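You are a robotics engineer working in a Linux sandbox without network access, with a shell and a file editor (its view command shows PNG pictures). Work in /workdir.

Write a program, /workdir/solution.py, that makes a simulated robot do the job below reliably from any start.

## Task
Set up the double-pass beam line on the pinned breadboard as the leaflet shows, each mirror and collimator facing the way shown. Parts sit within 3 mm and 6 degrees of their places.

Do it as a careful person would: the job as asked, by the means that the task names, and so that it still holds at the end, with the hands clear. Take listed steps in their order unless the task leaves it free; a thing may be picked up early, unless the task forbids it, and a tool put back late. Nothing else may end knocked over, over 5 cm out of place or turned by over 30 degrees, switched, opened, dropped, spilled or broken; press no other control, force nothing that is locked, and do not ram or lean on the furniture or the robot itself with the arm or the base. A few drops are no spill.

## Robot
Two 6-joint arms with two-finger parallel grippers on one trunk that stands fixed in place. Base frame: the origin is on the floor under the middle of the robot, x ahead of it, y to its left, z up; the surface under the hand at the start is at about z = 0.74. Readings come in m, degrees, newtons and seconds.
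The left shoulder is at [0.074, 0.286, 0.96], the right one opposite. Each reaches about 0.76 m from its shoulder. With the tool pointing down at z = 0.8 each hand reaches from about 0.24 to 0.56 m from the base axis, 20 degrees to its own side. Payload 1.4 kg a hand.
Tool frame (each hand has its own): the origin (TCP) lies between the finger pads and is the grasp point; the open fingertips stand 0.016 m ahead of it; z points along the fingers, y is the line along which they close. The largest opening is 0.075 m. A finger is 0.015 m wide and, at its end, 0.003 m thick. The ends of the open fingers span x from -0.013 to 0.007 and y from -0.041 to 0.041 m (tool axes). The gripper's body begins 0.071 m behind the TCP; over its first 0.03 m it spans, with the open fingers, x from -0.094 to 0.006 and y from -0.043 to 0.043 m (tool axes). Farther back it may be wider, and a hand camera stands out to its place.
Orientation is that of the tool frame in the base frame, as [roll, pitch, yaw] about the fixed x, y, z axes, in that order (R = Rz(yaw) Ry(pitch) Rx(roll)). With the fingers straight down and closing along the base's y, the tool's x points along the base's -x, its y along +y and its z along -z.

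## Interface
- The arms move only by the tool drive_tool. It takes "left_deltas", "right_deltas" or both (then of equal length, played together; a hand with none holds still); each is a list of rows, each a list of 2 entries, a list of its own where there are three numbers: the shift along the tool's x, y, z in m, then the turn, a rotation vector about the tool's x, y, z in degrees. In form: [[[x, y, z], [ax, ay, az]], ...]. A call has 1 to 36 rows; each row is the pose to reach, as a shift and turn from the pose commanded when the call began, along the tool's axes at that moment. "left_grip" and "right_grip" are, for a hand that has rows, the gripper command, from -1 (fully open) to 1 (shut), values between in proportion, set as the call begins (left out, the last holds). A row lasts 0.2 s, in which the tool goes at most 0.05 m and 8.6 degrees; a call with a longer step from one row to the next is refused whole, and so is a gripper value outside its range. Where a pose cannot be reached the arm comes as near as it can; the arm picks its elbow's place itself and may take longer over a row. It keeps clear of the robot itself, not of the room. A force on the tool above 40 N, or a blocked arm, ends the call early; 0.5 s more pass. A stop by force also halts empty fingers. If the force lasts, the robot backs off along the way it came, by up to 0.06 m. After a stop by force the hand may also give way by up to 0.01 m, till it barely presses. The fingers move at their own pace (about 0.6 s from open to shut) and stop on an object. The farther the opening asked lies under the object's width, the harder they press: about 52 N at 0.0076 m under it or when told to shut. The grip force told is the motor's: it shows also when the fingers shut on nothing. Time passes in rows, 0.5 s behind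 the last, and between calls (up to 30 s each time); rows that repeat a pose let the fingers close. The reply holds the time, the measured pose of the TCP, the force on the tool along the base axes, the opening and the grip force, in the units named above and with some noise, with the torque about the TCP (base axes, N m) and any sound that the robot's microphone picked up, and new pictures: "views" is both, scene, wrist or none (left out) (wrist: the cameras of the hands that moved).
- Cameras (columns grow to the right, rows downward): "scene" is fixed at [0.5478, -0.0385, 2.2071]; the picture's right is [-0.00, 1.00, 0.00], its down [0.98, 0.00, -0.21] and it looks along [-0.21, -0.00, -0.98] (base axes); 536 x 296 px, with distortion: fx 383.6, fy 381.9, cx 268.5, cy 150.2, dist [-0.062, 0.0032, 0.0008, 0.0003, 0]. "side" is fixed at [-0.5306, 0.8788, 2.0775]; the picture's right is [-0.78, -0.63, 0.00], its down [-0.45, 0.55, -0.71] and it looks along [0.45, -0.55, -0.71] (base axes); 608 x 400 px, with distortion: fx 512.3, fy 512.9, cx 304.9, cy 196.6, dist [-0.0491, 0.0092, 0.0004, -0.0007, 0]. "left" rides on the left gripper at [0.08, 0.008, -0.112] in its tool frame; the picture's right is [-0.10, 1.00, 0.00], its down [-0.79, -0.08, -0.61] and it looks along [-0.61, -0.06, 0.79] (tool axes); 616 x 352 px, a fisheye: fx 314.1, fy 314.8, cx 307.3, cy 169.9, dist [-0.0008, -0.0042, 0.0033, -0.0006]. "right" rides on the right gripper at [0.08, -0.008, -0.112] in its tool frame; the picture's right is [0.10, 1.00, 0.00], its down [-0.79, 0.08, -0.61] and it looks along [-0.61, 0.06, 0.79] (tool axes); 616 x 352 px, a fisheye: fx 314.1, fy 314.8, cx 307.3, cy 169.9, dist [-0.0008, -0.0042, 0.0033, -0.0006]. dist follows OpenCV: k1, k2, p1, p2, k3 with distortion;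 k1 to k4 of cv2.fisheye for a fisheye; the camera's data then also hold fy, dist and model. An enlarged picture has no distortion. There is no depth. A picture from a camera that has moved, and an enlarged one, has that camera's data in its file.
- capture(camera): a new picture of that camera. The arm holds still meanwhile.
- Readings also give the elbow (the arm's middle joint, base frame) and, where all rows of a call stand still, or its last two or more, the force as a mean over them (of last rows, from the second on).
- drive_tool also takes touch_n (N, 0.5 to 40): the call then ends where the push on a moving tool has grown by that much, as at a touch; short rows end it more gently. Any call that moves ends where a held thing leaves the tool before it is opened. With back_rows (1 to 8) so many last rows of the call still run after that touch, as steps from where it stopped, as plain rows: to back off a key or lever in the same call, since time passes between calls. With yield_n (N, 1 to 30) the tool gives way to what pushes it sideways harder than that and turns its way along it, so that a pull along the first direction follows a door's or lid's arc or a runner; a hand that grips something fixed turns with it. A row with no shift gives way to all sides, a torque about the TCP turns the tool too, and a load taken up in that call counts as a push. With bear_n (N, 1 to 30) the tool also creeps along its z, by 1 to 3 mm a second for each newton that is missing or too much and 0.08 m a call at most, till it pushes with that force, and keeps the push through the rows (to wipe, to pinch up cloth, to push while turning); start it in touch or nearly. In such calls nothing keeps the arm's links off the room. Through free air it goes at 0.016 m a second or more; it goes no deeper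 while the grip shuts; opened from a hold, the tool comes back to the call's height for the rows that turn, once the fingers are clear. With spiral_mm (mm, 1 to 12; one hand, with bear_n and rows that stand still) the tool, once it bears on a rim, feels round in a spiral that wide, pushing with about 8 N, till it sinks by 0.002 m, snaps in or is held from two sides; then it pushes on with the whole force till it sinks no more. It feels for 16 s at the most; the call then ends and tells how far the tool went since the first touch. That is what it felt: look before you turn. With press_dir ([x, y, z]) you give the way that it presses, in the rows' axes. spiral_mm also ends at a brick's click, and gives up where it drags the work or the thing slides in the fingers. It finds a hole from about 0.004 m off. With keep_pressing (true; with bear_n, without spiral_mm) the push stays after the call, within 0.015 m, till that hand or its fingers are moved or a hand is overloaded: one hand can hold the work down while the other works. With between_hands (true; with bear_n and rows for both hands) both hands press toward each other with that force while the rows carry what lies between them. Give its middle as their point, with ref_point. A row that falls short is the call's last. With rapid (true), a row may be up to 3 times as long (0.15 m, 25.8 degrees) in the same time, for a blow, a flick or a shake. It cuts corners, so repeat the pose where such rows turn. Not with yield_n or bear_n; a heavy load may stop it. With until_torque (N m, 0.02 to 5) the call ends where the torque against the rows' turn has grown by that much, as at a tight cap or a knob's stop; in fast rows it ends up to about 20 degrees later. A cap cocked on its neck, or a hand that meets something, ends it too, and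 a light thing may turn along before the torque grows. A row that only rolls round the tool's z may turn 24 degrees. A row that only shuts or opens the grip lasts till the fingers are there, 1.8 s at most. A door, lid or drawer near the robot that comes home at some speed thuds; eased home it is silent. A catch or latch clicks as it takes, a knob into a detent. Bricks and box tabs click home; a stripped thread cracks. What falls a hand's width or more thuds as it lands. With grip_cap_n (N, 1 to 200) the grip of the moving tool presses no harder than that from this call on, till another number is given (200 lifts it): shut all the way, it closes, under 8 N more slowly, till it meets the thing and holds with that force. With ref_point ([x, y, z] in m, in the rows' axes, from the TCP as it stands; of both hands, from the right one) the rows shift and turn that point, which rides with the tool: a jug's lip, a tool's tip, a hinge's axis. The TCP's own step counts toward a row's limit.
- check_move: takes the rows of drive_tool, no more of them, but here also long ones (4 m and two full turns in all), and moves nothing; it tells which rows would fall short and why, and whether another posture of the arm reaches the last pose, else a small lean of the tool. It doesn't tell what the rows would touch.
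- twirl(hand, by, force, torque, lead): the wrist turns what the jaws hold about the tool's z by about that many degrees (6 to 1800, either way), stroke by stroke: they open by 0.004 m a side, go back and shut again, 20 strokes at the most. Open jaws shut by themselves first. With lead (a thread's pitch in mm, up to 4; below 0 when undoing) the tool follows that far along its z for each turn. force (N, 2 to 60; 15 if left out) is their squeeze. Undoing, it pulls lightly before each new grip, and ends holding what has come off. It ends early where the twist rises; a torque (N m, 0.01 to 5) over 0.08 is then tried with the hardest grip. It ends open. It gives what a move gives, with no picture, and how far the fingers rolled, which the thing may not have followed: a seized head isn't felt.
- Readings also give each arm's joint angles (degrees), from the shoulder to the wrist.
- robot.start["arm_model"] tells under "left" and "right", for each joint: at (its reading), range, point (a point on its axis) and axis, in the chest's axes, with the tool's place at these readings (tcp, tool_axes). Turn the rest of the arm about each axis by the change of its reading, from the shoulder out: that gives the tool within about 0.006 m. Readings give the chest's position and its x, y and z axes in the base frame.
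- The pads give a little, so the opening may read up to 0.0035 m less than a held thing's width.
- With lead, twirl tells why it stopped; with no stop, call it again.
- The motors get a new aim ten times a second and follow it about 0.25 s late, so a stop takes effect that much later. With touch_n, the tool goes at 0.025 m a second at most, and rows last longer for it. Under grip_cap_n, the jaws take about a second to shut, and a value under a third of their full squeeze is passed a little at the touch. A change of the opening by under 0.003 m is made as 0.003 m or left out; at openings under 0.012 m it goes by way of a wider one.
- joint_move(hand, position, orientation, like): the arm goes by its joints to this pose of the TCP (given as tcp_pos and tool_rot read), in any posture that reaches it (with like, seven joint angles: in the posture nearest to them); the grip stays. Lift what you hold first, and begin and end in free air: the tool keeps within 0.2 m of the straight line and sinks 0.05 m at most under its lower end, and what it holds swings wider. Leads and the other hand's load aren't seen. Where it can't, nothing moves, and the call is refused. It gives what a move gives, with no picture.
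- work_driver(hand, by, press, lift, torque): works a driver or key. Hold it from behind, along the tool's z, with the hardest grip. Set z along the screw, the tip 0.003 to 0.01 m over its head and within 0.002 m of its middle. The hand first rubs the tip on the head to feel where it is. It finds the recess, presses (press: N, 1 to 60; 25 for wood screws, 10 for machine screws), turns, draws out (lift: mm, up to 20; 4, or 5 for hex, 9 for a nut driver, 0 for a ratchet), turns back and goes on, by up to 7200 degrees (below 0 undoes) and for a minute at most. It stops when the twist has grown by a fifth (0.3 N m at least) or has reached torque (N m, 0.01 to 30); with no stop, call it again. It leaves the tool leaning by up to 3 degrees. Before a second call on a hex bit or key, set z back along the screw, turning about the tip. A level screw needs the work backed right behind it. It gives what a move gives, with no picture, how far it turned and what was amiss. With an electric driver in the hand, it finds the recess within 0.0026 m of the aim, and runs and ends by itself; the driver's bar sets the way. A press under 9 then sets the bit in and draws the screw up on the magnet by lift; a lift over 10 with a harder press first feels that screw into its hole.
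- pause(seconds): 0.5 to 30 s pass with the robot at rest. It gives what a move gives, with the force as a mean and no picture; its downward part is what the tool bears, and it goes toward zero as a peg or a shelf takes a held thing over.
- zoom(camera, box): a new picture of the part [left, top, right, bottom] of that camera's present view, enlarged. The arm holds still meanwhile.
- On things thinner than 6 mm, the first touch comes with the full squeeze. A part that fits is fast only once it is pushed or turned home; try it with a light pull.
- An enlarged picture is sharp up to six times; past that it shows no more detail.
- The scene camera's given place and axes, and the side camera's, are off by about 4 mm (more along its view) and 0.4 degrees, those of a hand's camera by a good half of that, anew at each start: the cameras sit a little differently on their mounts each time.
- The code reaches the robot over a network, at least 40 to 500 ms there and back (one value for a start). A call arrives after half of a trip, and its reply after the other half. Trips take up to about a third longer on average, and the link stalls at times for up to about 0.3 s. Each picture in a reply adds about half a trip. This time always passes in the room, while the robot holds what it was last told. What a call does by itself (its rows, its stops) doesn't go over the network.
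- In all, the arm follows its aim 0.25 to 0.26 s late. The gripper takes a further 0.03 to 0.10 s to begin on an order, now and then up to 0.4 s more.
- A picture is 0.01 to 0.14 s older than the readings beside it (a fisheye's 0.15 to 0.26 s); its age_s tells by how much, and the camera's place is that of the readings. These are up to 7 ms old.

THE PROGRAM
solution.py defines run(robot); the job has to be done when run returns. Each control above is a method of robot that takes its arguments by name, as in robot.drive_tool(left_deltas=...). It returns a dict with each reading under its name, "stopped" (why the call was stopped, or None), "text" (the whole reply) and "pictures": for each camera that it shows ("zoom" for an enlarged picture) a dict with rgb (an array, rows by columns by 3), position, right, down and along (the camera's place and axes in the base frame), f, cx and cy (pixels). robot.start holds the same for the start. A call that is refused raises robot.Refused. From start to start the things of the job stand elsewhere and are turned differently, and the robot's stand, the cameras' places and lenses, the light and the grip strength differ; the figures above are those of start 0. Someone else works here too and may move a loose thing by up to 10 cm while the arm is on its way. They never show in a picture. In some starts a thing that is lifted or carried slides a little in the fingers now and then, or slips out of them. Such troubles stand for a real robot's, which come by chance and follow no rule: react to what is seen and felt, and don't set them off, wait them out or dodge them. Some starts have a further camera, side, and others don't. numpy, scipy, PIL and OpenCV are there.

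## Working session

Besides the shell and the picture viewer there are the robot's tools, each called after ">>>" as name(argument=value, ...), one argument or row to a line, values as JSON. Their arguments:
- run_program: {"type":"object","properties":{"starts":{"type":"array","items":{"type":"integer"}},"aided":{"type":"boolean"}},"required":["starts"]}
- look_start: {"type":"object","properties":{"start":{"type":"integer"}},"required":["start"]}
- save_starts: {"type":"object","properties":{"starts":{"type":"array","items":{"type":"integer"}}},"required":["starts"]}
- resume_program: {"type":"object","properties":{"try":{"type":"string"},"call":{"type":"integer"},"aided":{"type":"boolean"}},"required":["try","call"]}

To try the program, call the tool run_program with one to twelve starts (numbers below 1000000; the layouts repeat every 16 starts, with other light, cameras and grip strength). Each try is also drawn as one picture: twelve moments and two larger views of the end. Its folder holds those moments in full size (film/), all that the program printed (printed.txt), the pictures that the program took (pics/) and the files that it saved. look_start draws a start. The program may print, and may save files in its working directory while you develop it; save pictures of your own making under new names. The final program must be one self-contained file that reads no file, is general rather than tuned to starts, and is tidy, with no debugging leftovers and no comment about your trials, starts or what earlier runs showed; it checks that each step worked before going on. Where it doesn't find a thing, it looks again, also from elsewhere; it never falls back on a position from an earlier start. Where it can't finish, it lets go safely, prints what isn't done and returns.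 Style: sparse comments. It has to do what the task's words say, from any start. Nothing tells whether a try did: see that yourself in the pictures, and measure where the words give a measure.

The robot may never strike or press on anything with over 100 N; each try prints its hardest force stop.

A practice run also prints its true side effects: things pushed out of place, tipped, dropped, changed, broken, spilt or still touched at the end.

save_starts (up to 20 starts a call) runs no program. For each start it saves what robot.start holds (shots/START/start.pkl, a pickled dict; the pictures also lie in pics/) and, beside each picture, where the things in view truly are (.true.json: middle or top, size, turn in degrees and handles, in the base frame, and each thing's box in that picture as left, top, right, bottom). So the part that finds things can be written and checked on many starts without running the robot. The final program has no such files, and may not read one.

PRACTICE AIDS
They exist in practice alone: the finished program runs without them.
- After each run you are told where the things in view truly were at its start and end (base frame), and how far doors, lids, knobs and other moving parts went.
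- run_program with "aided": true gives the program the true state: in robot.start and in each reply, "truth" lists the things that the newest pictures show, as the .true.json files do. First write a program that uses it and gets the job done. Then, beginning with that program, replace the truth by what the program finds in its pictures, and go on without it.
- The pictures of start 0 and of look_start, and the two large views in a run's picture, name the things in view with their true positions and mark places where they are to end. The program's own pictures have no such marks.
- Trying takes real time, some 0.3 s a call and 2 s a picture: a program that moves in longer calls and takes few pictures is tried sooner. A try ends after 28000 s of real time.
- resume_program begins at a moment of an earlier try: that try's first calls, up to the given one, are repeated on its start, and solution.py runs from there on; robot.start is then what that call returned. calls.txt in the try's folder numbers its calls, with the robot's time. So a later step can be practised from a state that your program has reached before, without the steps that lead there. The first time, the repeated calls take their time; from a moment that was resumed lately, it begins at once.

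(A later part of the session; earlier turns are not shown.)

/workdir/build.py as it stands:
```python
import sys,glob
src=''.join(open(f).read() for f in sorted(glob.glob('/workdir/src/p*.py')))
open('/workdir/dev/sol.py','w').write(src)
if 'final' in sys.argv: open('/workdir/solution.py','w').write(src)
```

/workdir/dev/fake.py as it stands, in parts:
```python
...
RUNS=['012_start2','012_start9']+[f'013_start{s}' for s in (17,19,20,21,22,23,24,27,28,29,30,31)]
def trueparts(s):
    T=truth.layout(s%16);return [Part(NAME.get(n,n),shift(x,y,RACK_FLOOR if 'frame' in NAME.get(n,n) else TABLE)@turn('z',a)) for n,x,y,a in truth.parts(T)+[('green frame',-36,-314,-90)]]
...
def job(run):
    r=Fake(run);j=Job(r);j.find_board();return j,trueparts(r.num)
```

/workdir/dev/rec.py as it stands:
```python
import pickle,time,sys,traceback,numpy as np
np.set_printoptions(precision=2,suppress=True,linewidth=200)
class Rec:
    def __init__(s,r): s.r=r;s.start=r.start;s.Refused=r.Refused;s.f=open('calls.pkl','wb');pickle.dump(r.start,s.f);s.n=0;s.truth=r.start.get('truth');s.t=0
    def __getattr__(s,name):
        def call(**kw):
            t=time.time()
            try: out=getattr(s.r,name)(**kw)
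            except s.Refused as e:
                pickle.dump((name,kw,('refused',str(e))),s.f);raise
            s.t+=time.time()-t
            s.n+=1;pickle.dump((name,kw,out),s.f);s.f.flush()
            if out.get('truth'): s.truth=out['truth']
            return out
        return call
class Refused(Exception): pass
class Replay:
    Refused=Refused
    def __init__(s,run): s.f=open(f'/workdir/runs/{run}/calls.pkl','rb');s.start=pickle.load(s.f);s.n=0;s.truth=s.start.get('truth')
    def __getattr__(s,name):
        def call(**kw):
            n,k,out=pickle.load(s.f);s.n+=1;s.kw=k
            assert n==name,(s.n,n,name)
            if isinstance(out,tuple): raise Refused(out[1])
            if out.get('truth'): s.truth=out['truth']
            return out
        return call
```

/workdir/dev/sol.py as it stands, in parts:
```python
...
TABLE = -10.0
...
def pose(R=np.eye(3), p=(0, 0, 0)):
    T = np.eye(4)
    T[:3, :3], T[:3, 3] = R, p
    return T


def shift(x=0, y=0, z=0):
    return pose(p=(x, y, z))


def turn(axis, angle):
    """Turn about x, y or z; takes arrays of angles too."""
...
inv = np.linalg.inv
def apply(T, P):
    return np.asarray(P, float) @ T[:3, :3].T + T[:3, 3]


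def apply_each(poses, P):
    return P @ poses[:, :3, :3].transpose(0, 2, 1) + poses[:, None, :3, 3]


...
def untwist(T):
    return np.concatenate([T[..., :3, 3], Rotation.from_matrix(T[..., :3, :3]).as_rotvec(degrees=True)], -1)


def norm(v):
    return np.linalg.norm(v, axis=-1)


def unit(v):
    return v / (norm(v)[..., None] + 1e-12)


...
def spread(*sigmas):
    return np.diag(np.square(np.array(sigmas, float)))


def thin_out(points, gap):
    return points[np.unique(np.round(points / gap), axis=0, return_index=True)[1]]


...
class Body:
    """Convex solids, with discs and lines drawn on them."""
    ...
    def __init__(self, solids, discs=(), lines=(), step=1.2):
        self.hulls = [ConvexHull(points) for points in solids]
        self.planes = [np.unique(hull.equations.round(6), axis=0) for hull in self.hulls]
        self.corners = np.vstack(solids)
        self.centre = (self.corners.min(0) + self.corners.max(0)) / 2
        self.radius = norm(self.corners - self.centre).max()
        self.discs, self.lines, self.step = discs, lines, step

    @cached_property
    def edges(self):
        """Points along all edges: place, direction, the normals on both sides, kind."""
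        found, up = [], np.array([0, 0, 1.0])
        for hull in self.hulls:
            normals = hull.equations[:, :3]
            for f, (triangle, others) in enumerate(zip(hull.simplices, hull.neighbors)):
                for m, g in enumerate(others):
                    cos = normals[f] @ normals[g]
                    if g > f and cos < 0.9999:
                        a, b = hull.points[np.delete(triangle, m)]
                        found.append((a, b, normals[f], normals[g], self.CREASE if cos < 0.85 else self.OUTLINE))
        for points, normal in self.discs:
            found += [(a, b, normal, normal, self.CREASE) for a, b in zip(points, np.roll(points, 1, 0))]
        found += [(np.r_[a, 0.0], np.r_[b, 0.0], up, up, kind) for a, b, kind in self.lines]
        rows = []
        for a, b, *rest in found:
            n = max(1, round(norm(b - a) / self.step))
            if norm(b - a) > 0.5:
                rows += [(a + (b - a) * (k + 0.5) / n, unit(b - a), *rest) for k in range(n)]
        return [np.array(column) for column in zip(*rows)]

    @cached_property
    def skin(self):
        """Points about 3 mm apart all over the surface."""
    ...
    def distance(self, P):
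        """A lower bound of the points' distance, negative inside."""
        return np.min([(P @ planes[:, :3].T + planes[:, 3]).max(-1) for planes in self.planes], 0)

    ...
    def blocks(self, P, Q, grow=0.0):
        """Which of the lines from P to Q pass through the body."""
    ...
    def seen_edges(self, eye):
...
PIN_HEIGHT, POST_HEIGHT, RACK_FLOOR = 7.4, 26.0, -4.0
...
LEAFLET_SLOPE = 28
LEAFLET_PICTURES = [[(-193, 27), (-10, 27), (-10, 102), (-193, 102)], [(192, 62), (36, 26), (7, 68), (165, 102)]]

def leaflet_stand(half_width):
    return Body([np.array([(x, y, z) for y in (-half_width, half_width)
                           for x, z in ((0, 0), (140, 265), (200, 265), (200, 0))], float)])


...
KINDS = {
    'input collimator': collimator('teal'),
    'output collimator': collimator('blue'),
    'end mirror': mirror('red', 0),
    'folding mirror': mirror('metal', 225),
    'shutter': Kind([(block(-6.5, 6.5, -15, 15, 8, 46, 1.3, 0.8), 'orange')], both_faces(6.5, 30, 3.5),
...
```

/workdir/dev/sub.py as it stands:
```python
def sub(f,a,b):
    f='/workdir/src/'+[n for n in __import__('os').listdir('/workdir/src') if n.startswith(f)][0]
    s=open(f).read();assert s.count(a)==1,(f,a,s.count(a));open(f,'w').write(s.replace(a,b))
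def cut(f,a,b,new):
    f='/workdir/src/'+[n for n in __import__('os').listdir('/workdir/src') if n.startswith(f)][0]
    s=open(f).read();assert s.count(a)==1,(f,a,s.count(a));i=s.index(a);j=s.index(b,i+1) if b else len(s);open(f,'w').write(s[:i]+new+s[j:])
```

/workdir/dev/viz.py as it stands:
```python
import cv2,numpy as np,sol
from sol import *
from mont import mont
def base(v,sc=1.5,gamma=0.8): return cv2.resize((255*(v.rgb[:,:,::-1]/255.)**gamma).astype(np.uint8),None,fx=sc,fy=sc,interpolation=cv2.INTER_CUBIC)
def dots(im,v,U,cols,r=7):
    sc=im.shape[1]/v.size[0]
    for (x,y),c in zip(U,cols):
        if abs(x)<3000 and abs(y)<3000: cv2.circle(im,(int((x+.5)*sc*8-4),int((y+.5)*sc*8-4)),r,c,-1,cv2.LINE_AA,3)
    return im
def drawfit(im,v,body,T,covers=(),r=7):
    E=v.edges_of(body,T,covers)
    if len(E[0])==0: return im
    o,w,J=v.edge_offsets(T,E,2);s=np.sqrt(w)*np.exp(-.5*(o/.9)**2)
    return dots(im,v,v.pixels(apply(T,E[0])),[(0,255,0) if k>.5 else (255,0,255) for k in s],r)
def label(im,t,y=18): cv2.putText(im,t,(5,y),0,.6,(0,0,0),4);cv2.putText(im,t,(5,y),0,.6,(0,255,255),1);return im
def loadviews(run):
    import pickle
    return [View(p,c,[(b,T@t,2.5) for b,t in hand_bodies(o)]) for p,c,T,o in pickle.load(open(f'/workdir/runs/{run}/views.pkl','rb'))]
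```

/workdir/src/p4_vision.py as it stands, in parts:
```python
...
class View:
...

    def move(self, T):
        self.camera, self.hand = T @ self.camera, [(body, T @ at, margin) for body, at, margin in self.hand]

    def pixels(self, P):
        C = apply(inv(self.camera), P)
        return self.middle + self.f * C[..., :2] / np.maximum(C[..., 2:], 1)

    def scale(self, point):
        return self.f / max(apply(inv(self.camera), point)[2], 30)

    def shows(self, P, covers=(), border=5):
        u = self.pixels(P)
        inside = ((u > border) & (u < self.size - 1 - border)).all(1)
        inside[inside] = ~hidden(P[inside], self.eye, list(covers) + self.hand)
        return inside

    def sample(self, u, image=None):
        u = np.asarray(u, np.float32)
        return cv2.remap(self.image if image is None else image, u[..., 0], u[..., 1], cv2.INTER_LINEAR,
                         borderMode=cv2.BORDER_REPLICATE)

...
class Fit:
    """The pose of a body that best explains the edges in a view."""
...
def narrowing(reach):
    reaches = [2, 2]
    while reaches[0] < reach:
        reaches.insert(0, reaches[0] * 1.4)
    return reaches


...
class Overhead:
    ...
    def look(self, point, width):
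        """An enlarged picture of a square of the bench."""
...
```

View /workdir/v.png

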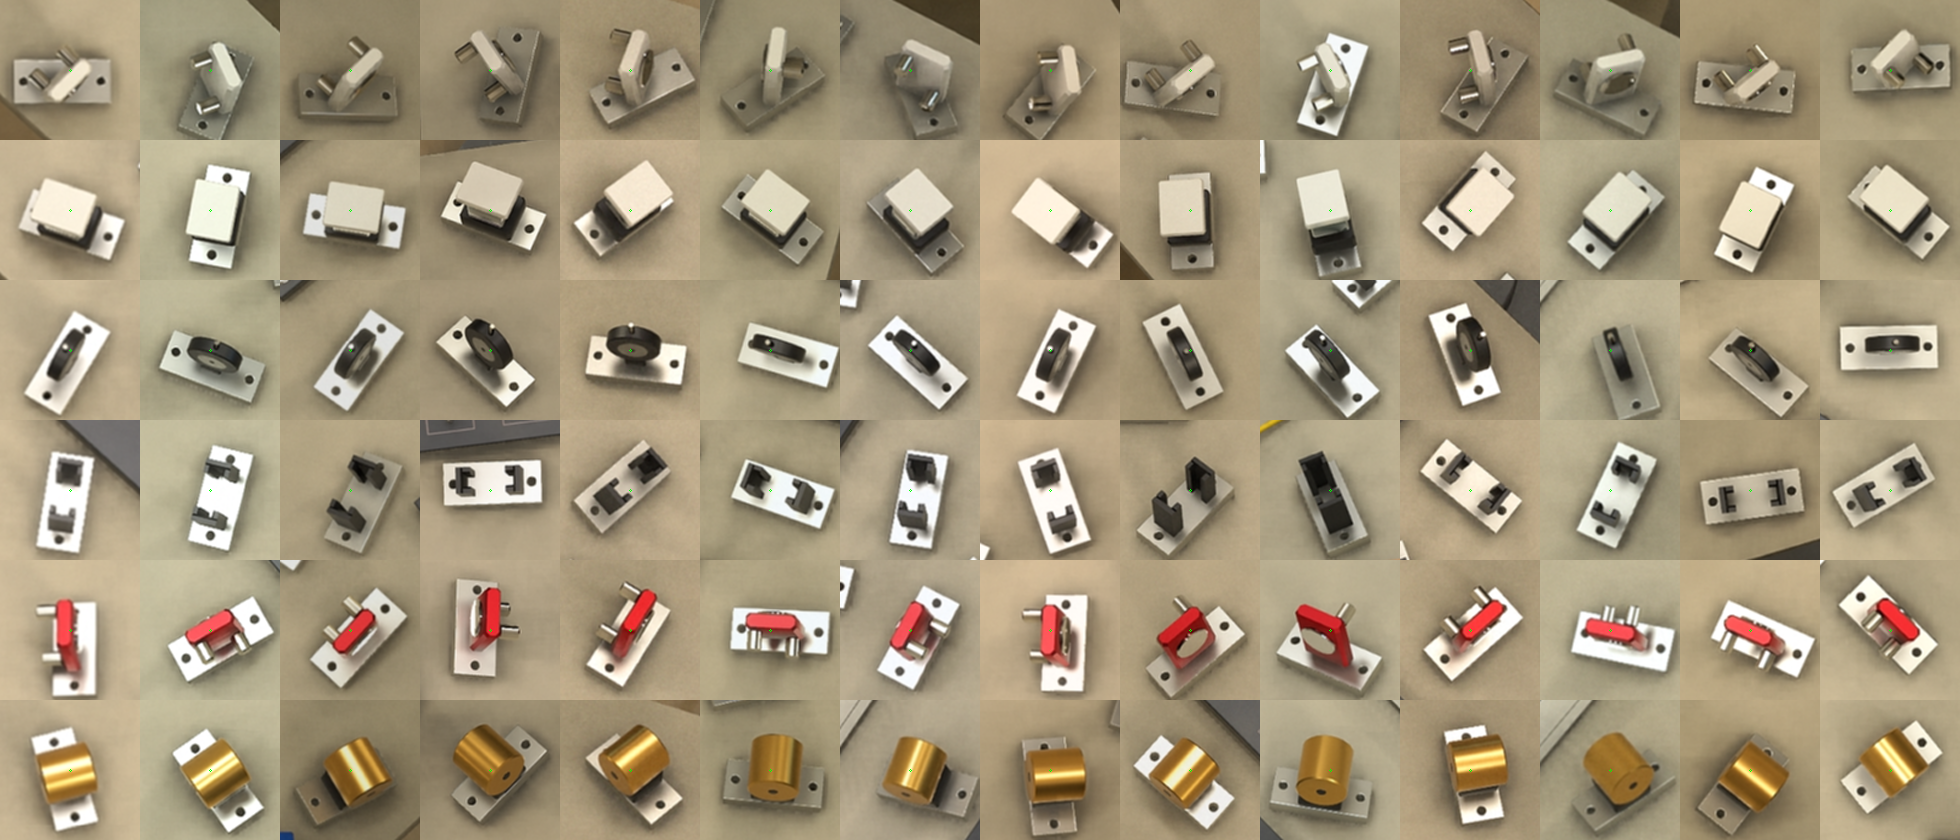

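```bash
cd /workdir/dev && cat > t9.py <<'E'
from fake import *
S={}
def add(v,P):
    hsv=cv2.cvtColor(cv2.GaussianBlur(v.rgb.astype(np.float32),(0,0),1)/v.white,cv2.COLOR_RGB2HSV)
    for p in P:
        Q,N,paint=p.kind.spots;eye=apply(inv(p.T),v.eye);k=((unit(eye-Q)*N).sum(1)>.25)&~p.kind.body.blocks(Q,eye,-.15)&v.shows(apply(p.T,Q),[(o.kind.body,o.T,1) for o in P if o is not p])
        for c in set(paint[k]):
            m=k&(paint==c)
            if m.sum()>8:
                h=v.sample(v.pixels(apply(p.T,Q[m]))[None],hsv)[0];h[:,0]=(h[:,0]+40)%360-40;S.setdefault(PAINTS[c],[]).append(np.median(h,0))
for run in RUNS:
    j,P=job(run)
    for p in P: add(j.overhead.look(p.middle,190),[p])
for s in (0,6):
    for v in loadviews(f'010_start{s}'): add(v,trueparts(s))
for k,a in S.items(): print(k,len(a),np.percentile(a,[2,10,50,90,98],axis=0).T.round(2).tolist())
E
python3 - <<'E'
from sub import *
sub('p2',"""    @cached_property
    def grasps(self):""","""    @cached_property
    def spots(self):
        \"\"\"Points on the painted faces, their normals and their paints.\"\"\"
        found = []
        for hull, planes, paint in zip(self.body.hulls, self.body.planes, self.paints):
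            P = thin_out(Body([hull.points]).skin, 3.5)
            heights = P @ planes[:, :3].T + planes[:, 3]
            N = planes[heights.argmax(1), :3]
            edge = ((heights > -0.9) & (N @ planes[:, :3].T < 0.8)).any(1)
            keep = ~edge & (self.body.distance(P + N) > 0) & (paint is not None)
            for points, _ in self.body.discs:
                keep &= norm(P - points.mean(0)) > norm(points[0] - points.mean(0)) + 1
            found += [(p, n, PAINTS.index(paint)) for p, n in zip(P[keep], N[keep])]
        return [np.array(column) for column in zip(*found)]

    @cached_property
    def grasps(self):""")
sub('p2',"""def leaflet_stand(half_width):""","""HUES = {'red': 357, 'orange': 25, 'gold': 40, 'yellow': 50, 'green': 135, 'teal': 178, 'blue': 218, 'purple': 283}
PAINTS = [*HUES, 'black', 'metal']


def leaflet_stand(half_width):""")
sub('p4',"""    def move(self, T):""","""    @cached_property
    def white(self):
        \"\"\"The bench's colour.\"\"\"
        colours = self.rgb[::4, ::4].reshape(-1, 3).astype(np.float32)
        light = colours.min(1)
        low, high = np.percentile(light, (65, 90))
        return np.median(colours[(light >= low) & (light <= high)], 0) + 1

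    def move(self, T):""")
E
python3 ../build.py; python3 t9.py | sed 's/0000*[0-9]*//g;s/9999*[0-9]*/9/g'
```

```text
metal 311 [[26.19, 135.53, 221.57, 226.72, 239.37], [0.03, 0.04, 0.1, 0.2, 0.25], [0.41, 0.64, 0.86, 1.39, 1.56]]
teal 22 [[181.48, 183.95, 188.37, 193.52, 194.57], [0.41, 0.58, 0.7, 0.81, 0.82], [0.48, 0.5, 0.64, 1.24, 1.45]]
gold 29 [[35.9, 37.79, 39.25, 43.52, 64.86], [0.14, 0.28, 0.53, 0.63, 0.65], [0.75, 0.79, 0.84, 0.97, 1.03]]
purple 17 [[249.85, 259.4, 263.04, 269.0, 269.68], [0.19, 0.44, 0.55, 0.67, 0.68], [0.45, 0.58, 0.73, 1.16, 1.52]]
black 124 [[32.93, 38.19, 216.16, 227.5, 231.0], [0.02, 0.03, 0.05, 0.16, 0.54], [0.2, 0.23, 0.38, 0.7, 1.26]]
red 34 [[-5.27, -3.46, -0.7, 2.41, 49.77], [0.09, 0.4, 0.67, 0.85, 0.86], [0.5, 0.6, 0.67, 0.88, 0.99]]
orange 23 [[22.51, 25.62, 29.77, 33.42, 227.95], [0.11, 0.17, 0.67, 0.92, 0.94], [0.4, 0.81, 1.07, 1.34, 1.39]]
blue 46 [[203.76, 221.14, 223.16, 224.92, 225.81], [0.4, 0.51, 0.7, 0.83, 0.84], [0.37, 0.63, 0.78, 1.06, 1.37]]
yellow 19 [[46.15, 47.01, 48.79, 51.11, 81.21], [0.21, 0.57, 0.69, 0.84, 0.96], [0.44, 0.72, 0.93, 1.11, 1.21]]
green 17 [[120.11, 130.13, 136.67, 140.79, 141.13], [0.13, 0.35, 0.48, 0.62, 0.68], [0.31, 0.4, 0.59, 0.75, 0.83]]
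```

```bash
cd /workdir/dev && cat > ../src/p4b_find.py <<'E'
# ---------------------------------------------------------------- finding things

def paint_maps(colours):
    """How well colours, relative to the bench's, match each paint."""
    hue, saturation, value = np.moveaxis(cv2.cvtColor(np.float32(colours), cv2.COLOR_RGB2HSV), -1, 0)
    vivid = np.clip((saturation - 0.2) / 0.15, 0, 1)
    maps = [vivid * np.clip((22 - abs((hue - h + 180) % 360 - 180)) / 10, 0, 1) for h in HUES.values()]
    dull = np.clip((0.55 - saturation) / 0.2, 0, 1)
    return np.array(maps + [dull * np.clip((0.78 - value) / 0.25, 0, 1), dull * np.clip((value - 0.25) / 0.2, 0, 1)])


def gradients(image):
    gx, gy = (cv2.Sobel(image, -1, *order, scale=0.125) for order in ((1, 0), (0, 1)))
    xx, yy, xy = (gx * gx).sum(2), (gy * gy).sum(2), (gx * gy).sum(2)
    return np.sqrt(xx + yy), np.arctan2(2 * xy, xx - yy) / 2


def level_doubt(T, *sigmas):
    """A covariance given along the world's axes, in those of the pose."""
    R = np.kron(np.eye(2), T[:3, :3])
    return R.T @ spread(*sigmas) @ R


class Sighting:
    """A part fitted to a view, judged by its edges and paints."""

    def __init__(self, view, name, start, doubt, reach, covers=()):
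        kind, scale = KINDS[name], view.scale(start[:3, 3])
        self.fit = fit = Fit(view, kind.body, start, doubt, narrowing(reach * scale), covers)
        self.name, self.T, self.score, self.evidence = name, fit.T, 0.0, -np.inf
        P, paints = kind.seen_spots(apply(inv(fit.T), view.eye))
        shown = view.shows(apply(fit.T, P), covers)
        if fit.score and shown.sum() > 3:
            P, paints = apply(fit.T, P[shown]), paints[shown]
            match = paint_maps(view.sample(view.pixels(P)[None], view.rgb) / view.white)[paints, 0, range(len(P))]
            self.paint = min((match[paints == k].sum() + 2) / ((paints == k).sum() + 3) for k in set(paints))
            self.share = fit.count / len(kind.body.seen_edges(apply(inv(fit.T), view.eye))[0])
            self.score = fit.score * min(self.paint / 0.35, 1) * min(self.share / 0.35, 1)
            self.evidence = (self.score - 0.3) * fit.count ** 0.5 * (0.7 + 0.3 * self.paint)


def recognise(view, point, names, covers=(), rests=None, span=22):
    """The best sightings of parts with these names whose middle is near the point."""
    n, scale, centre = span + 48, view.scale(point), view.pixels(point)
    steps = np.arange(-n, n + 0.1, 0.5) * scale
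    grid = centre + np.stack(np.meshgrid(steps, steps), -1)
    patch = view.sample(grid, cv2.GaussianBlur(view.image, (0, 0), max(0.2 * scale, 0.3)))
    strength, angle = gradients(patch)
    strength = np.clip((strength - 1.5 * np.percentile(strength, 30)) / 0.012, 0, 1)
    clues = [cv2.dilate(strength * np.cos(angle - k * np.pi / 8) ** 8, np.ones((5, 5)))[::2, ::2] for k in range(8)]
    clues = np.vstack([clues, paint_maps(view.sample(grid[::2, ::2], view.rgb) / view.white)]) - 0.4
    behind = view.on_level(grid[::6, ::6], TABLE)
    shown = view.shows(behind.reshape(-1, 3), covers).reshape(behind.shape[:2])
    clues *= cv2.resize(np.float32(shown), clues.shape[1:])
    windows = np.lib.stride_tricks.sliding_window_view(np.float32(clues), (2 * span + 1,) * 2, axis=(1, 2))
    found = []
    for name in names:
        kind, matches = KINDS[name], []
        for rest, yaw in product(rests(name), range(0, 180 if kind.twofold else 360, 12)):
            T = turn('z', yaw) @ rest
            middle = apply(T, kind.body.centre)
            T = shift(*(view.on_level(centre, middle[2]) - middle)) @ T
            eye = apply(inv(T), view.eye)
            P, D, _ = (column[::2] for column in kind.body.seen_edges(eye))
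            along = view.pixels(apply(T, P + D)) - view.pixels(apply(T, P))
            Q, paints = kind.seen_spots(eye)
            maps = np.r_[(np.round(np.arctan2(along[:, 0], -along[:, 1]) * 8 / np.pi) % 8).astype(int), paints + 8]
            weights = np.r_[norm(along) / scale, np.where(paints == PAINTS.index('metal'), 0.15, 0.8)]
            u = np.clip((view.pixels(apply(T, np.vstack([P, Q]))) - centre) / scale + 48, 0, 96).round().astype(int)
            merit = np.tensordot(np.float32(weights), windows[maps, u[:, 1], u[:, 0]], 1) / weights.sum() ** 0.5
            row, column = np.unravel_index(merit.argmax(), merit.shape)
            moved = view.on_level(centre + (np.array([column, row]) - span) * scale, middle[2])
            matches.append((merit.max(), name, shift(*(moved - apply(T, kind.body.centre))) @ T))
        kept = []
        for match in sorted(matches, key=lambda m: -m[0]):
            if len(kept) < 3 and all(norm(untwist(inv(other[2]) @ match[2])[3:]) > 30 for other in kept):
                kept.append(match)
        found += kept
    found.sort(key=lambda m: -m[0])
    sightings = [Sighting(view, name, T, level_doubt(T, 3, 3, 1, 0.5, 0.5, 8), 2.5, covers)
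                 for merit, name, T in found[:6] if merit > 0.65 * found[0][0] > 0]
    return sorted(sightings, key=lambda s: -s.evidence)


class Clutter:
    """Where a view shows something on the bench or the board that is not accounted for."""

    def __init__(self, view, covers):
        self.view = view
        x, y = np.meshgrid(np.arange(-255, 300, 1.5), np.arange(-365, 400, 1.5), indexing='ij')
        P = np.stack([x, y, 0 * x + TABLE / 2], -1)
        plan = cv2.medianBlur(view.sample(view.pixels(P)), 5)
        self.points, x, y = P[::2, ::2], x[::2, ::2], y[::2, ::2]
        self.busy = cv2.dilate(np.clip(gradients(plan)[0] / 0.015 - 0.6, 0, 1), np.ones((2, 2)))[::2, ::2]
        self.busy *= abs(np.maximum(abs(x) - 79, abs(y) - 194)) > 9
        self.explain(covers)

    def explain(self, covers):
        busy = self.busy > 0
        self.busy[busy] *= self.view.shows(self.points[busy], [(body, T, 6) for body, T, _ in covers])

    def spots(self):
        spent = np.zeros(self.busy.shape, bool)
        while True:
            density = cv2.GaussianBlur(self.busy, (0, 0), 4.5, borderType=cv2.BORDER_CONSTANT) * ~spent
            if density.max() < 0.08:
                return
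            point = self.points[np.unravel_index(density.argmax(), density.shape)]
            spent |= norm(self.points - point) < 24
            yield self.view.on_level(self.view.pixels(point), TABLE + 20)


def find_leaflet(view):
    """The pose of the middle of the leaflet's lower edge, from its dark pictures on the white sheet; or None."""
    y, height = (a.ravel() for a in np.meshgrid(np.arange(-204.0, 205, 8), np.arange(6.0, 125, 7)))
    depth = np.max([[cv2.pointPolygonTest(np.float32(outline), p, True) for p in zip(y, height)]
                    for outline in LEAFLET_PICTURES], 0)
    weights = np.where(depth > 0, -1 / (depth > 0).sum(), 1 / (depth <= 0).sum())
    P = apply(turn('y', LEAFLET_SLOPE), np.c_[0 * y, y, height])
    light = cv2.GaussianBlur(view.image.mean(2), (0, 0), 2 * view.scale((200, 0, 50)))
    best = np.array([200.0, 0, 0])
    for span, step in (((72, 240, 21), (8, 12, 3)), ((10, 15, 4), (2, 3, 1))):
        offsets = np.array(list(product(*[np.arange(-a, a + 1, b) for a, b in zip(span, step)])))
        poses = turn('z', best[2] + offsets[:, 2])
        poses[:, :3, 3] = (best + offsets) * (1, 1, 0) + (0, 0, TABLE)
        contrast = np.concatenate([view.sample(view.pixels(apply_each(some, P)), light) @ weights
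                                   for some in np.array_split(poses, 20)])
        best = best + offsets[contrast.argmax()]
    return poses[contrast.argmax()] if contrast.max() > 0.12 else None


E
mv ../src/p4_vision.py ../src/p4a_vision.py
python3 - <<'E'
from sub import *
sub('p2',"""    @cached_property
    def grasps(self):""","""    def seen_spots(self, eye):
        P, N, paints = self.spots
        k = np.flatnonzero((unit(eye - P) * N).sum(1) > 0.25)
        k = k[~self.body.blocks(P[k], eye, -0.15)]
        return P[k], paints[k]

    @cached_property
    def grasps(self):""")
sub('p2',"HUES = {'red': 357, 'orange': 25, 'gold': 40, 'yellow': 50, 'green': 135, 'teal': 178, 'blue': 218, 'purple': 283}","HUES = {'red': 359, 'orange': 28, 'gold': 39, 'yellow': 49, 'green': 136, 'teal': 188, 'blue': 223, 'purple': 265}")
sub('p4a',"""    def scale(self, point):""","""    def on_level(self, u, z):
        \"\"\"The points at height z that show at these pixels.\"\"\"
        ray = np.insert((u - self.middle) / self.f, 2, 1, -1) @ self.camera[:3, :3].T
        return self.eye + ray * (z - self.eye[2]) / np.minimum(ray[..., 2:], -0.05)

    def scale(self, point):""")
E
python3 ../build.py
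cat > t10.py <<'E'
from fake import *
import sys
def rests(n): return [shift(z=RACK_FLOOR if 'frame' in n else TABLE)]
def err(s,p):
    d=untwist(inv(p.T)@s.T);y=d[5]
    if p.kind.twofold: y=(y+90)%180-90
    return norm(d[:2]),y
ims=[]
for run in RUNS[int(sys.argv[1])::2]:
    j,P=job(run);t=time.time();L=find_leaflet(j.overhead.look((220,-20,60),560));print(run,'leaflet',untwist(L)[[0,1,5]] if L is not None else None,round(time.time()-t,1))
    found=[];n=0;rej=[];cov=lambda:[(KINDS[s.name].body,s.T,1.5) for s in found]
    for x,y in product((-130,130),(-240,20,280)):
        C=Clutter(j.overhead.look((x,y,0),440),cov()+[(leaflet_stand(215),L,0)])
        for pt in C.spots():
            if len(found)==17: break
            n+=1;v=j.overhead.look(pt,190);names=[k for k in KINDS if sum(s.name==k for s in found)<(4 if k=='holder' else 1)]
            S=recognise(v,pt,names,cov(),rests)
            if not S: continue
            s=S[0];p=min((p for p in P if p.name==s.name),key=lambda p:norm(p.T[:3,3]-s.T[:3,3]));e=err(s,p);ok=e[0]<5 and abs(e[1])<12
            wrong=[o.score for o in S[1:] if o.name!=s.name or norm(untwist(inv(s.T)@o.T)[3:])>100 and not KINDS[s.name].twofold]
            if s.score>.5:
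                found.append(s);C.explain(cov()[-1:])
                if not ok or s.score<.65 or max(wrong+[0])>s.score-.12: print('  ',s.name,'OK' if ok else 'WRONG',np.array([*e,s.score,s.paint,s.share,max(wrong+[0])]))
            else: rej.append(round(float(s.score),2) if not ok else ('MISS',s.name,round(float(s.score),2),round(float(s.paint),2)))
    print('  found',len(found),'looks',n,'rejected',rej,'t',round(time.time()-t),flush=True)
E
export OMP_NUM_THREADS=1 OPENBLAS_NUM_THREADS=1; (python3 t10.py 0 > /tmp/a 2>&1 &  python3 t10.py 1 > /tmp/b 2>&1; wait); cat /tmp/a /tmp/b
```

```text
Still running in the background as job /tmp/bash_jobs.1000/e9016e2de0ef (pid 2797).
```

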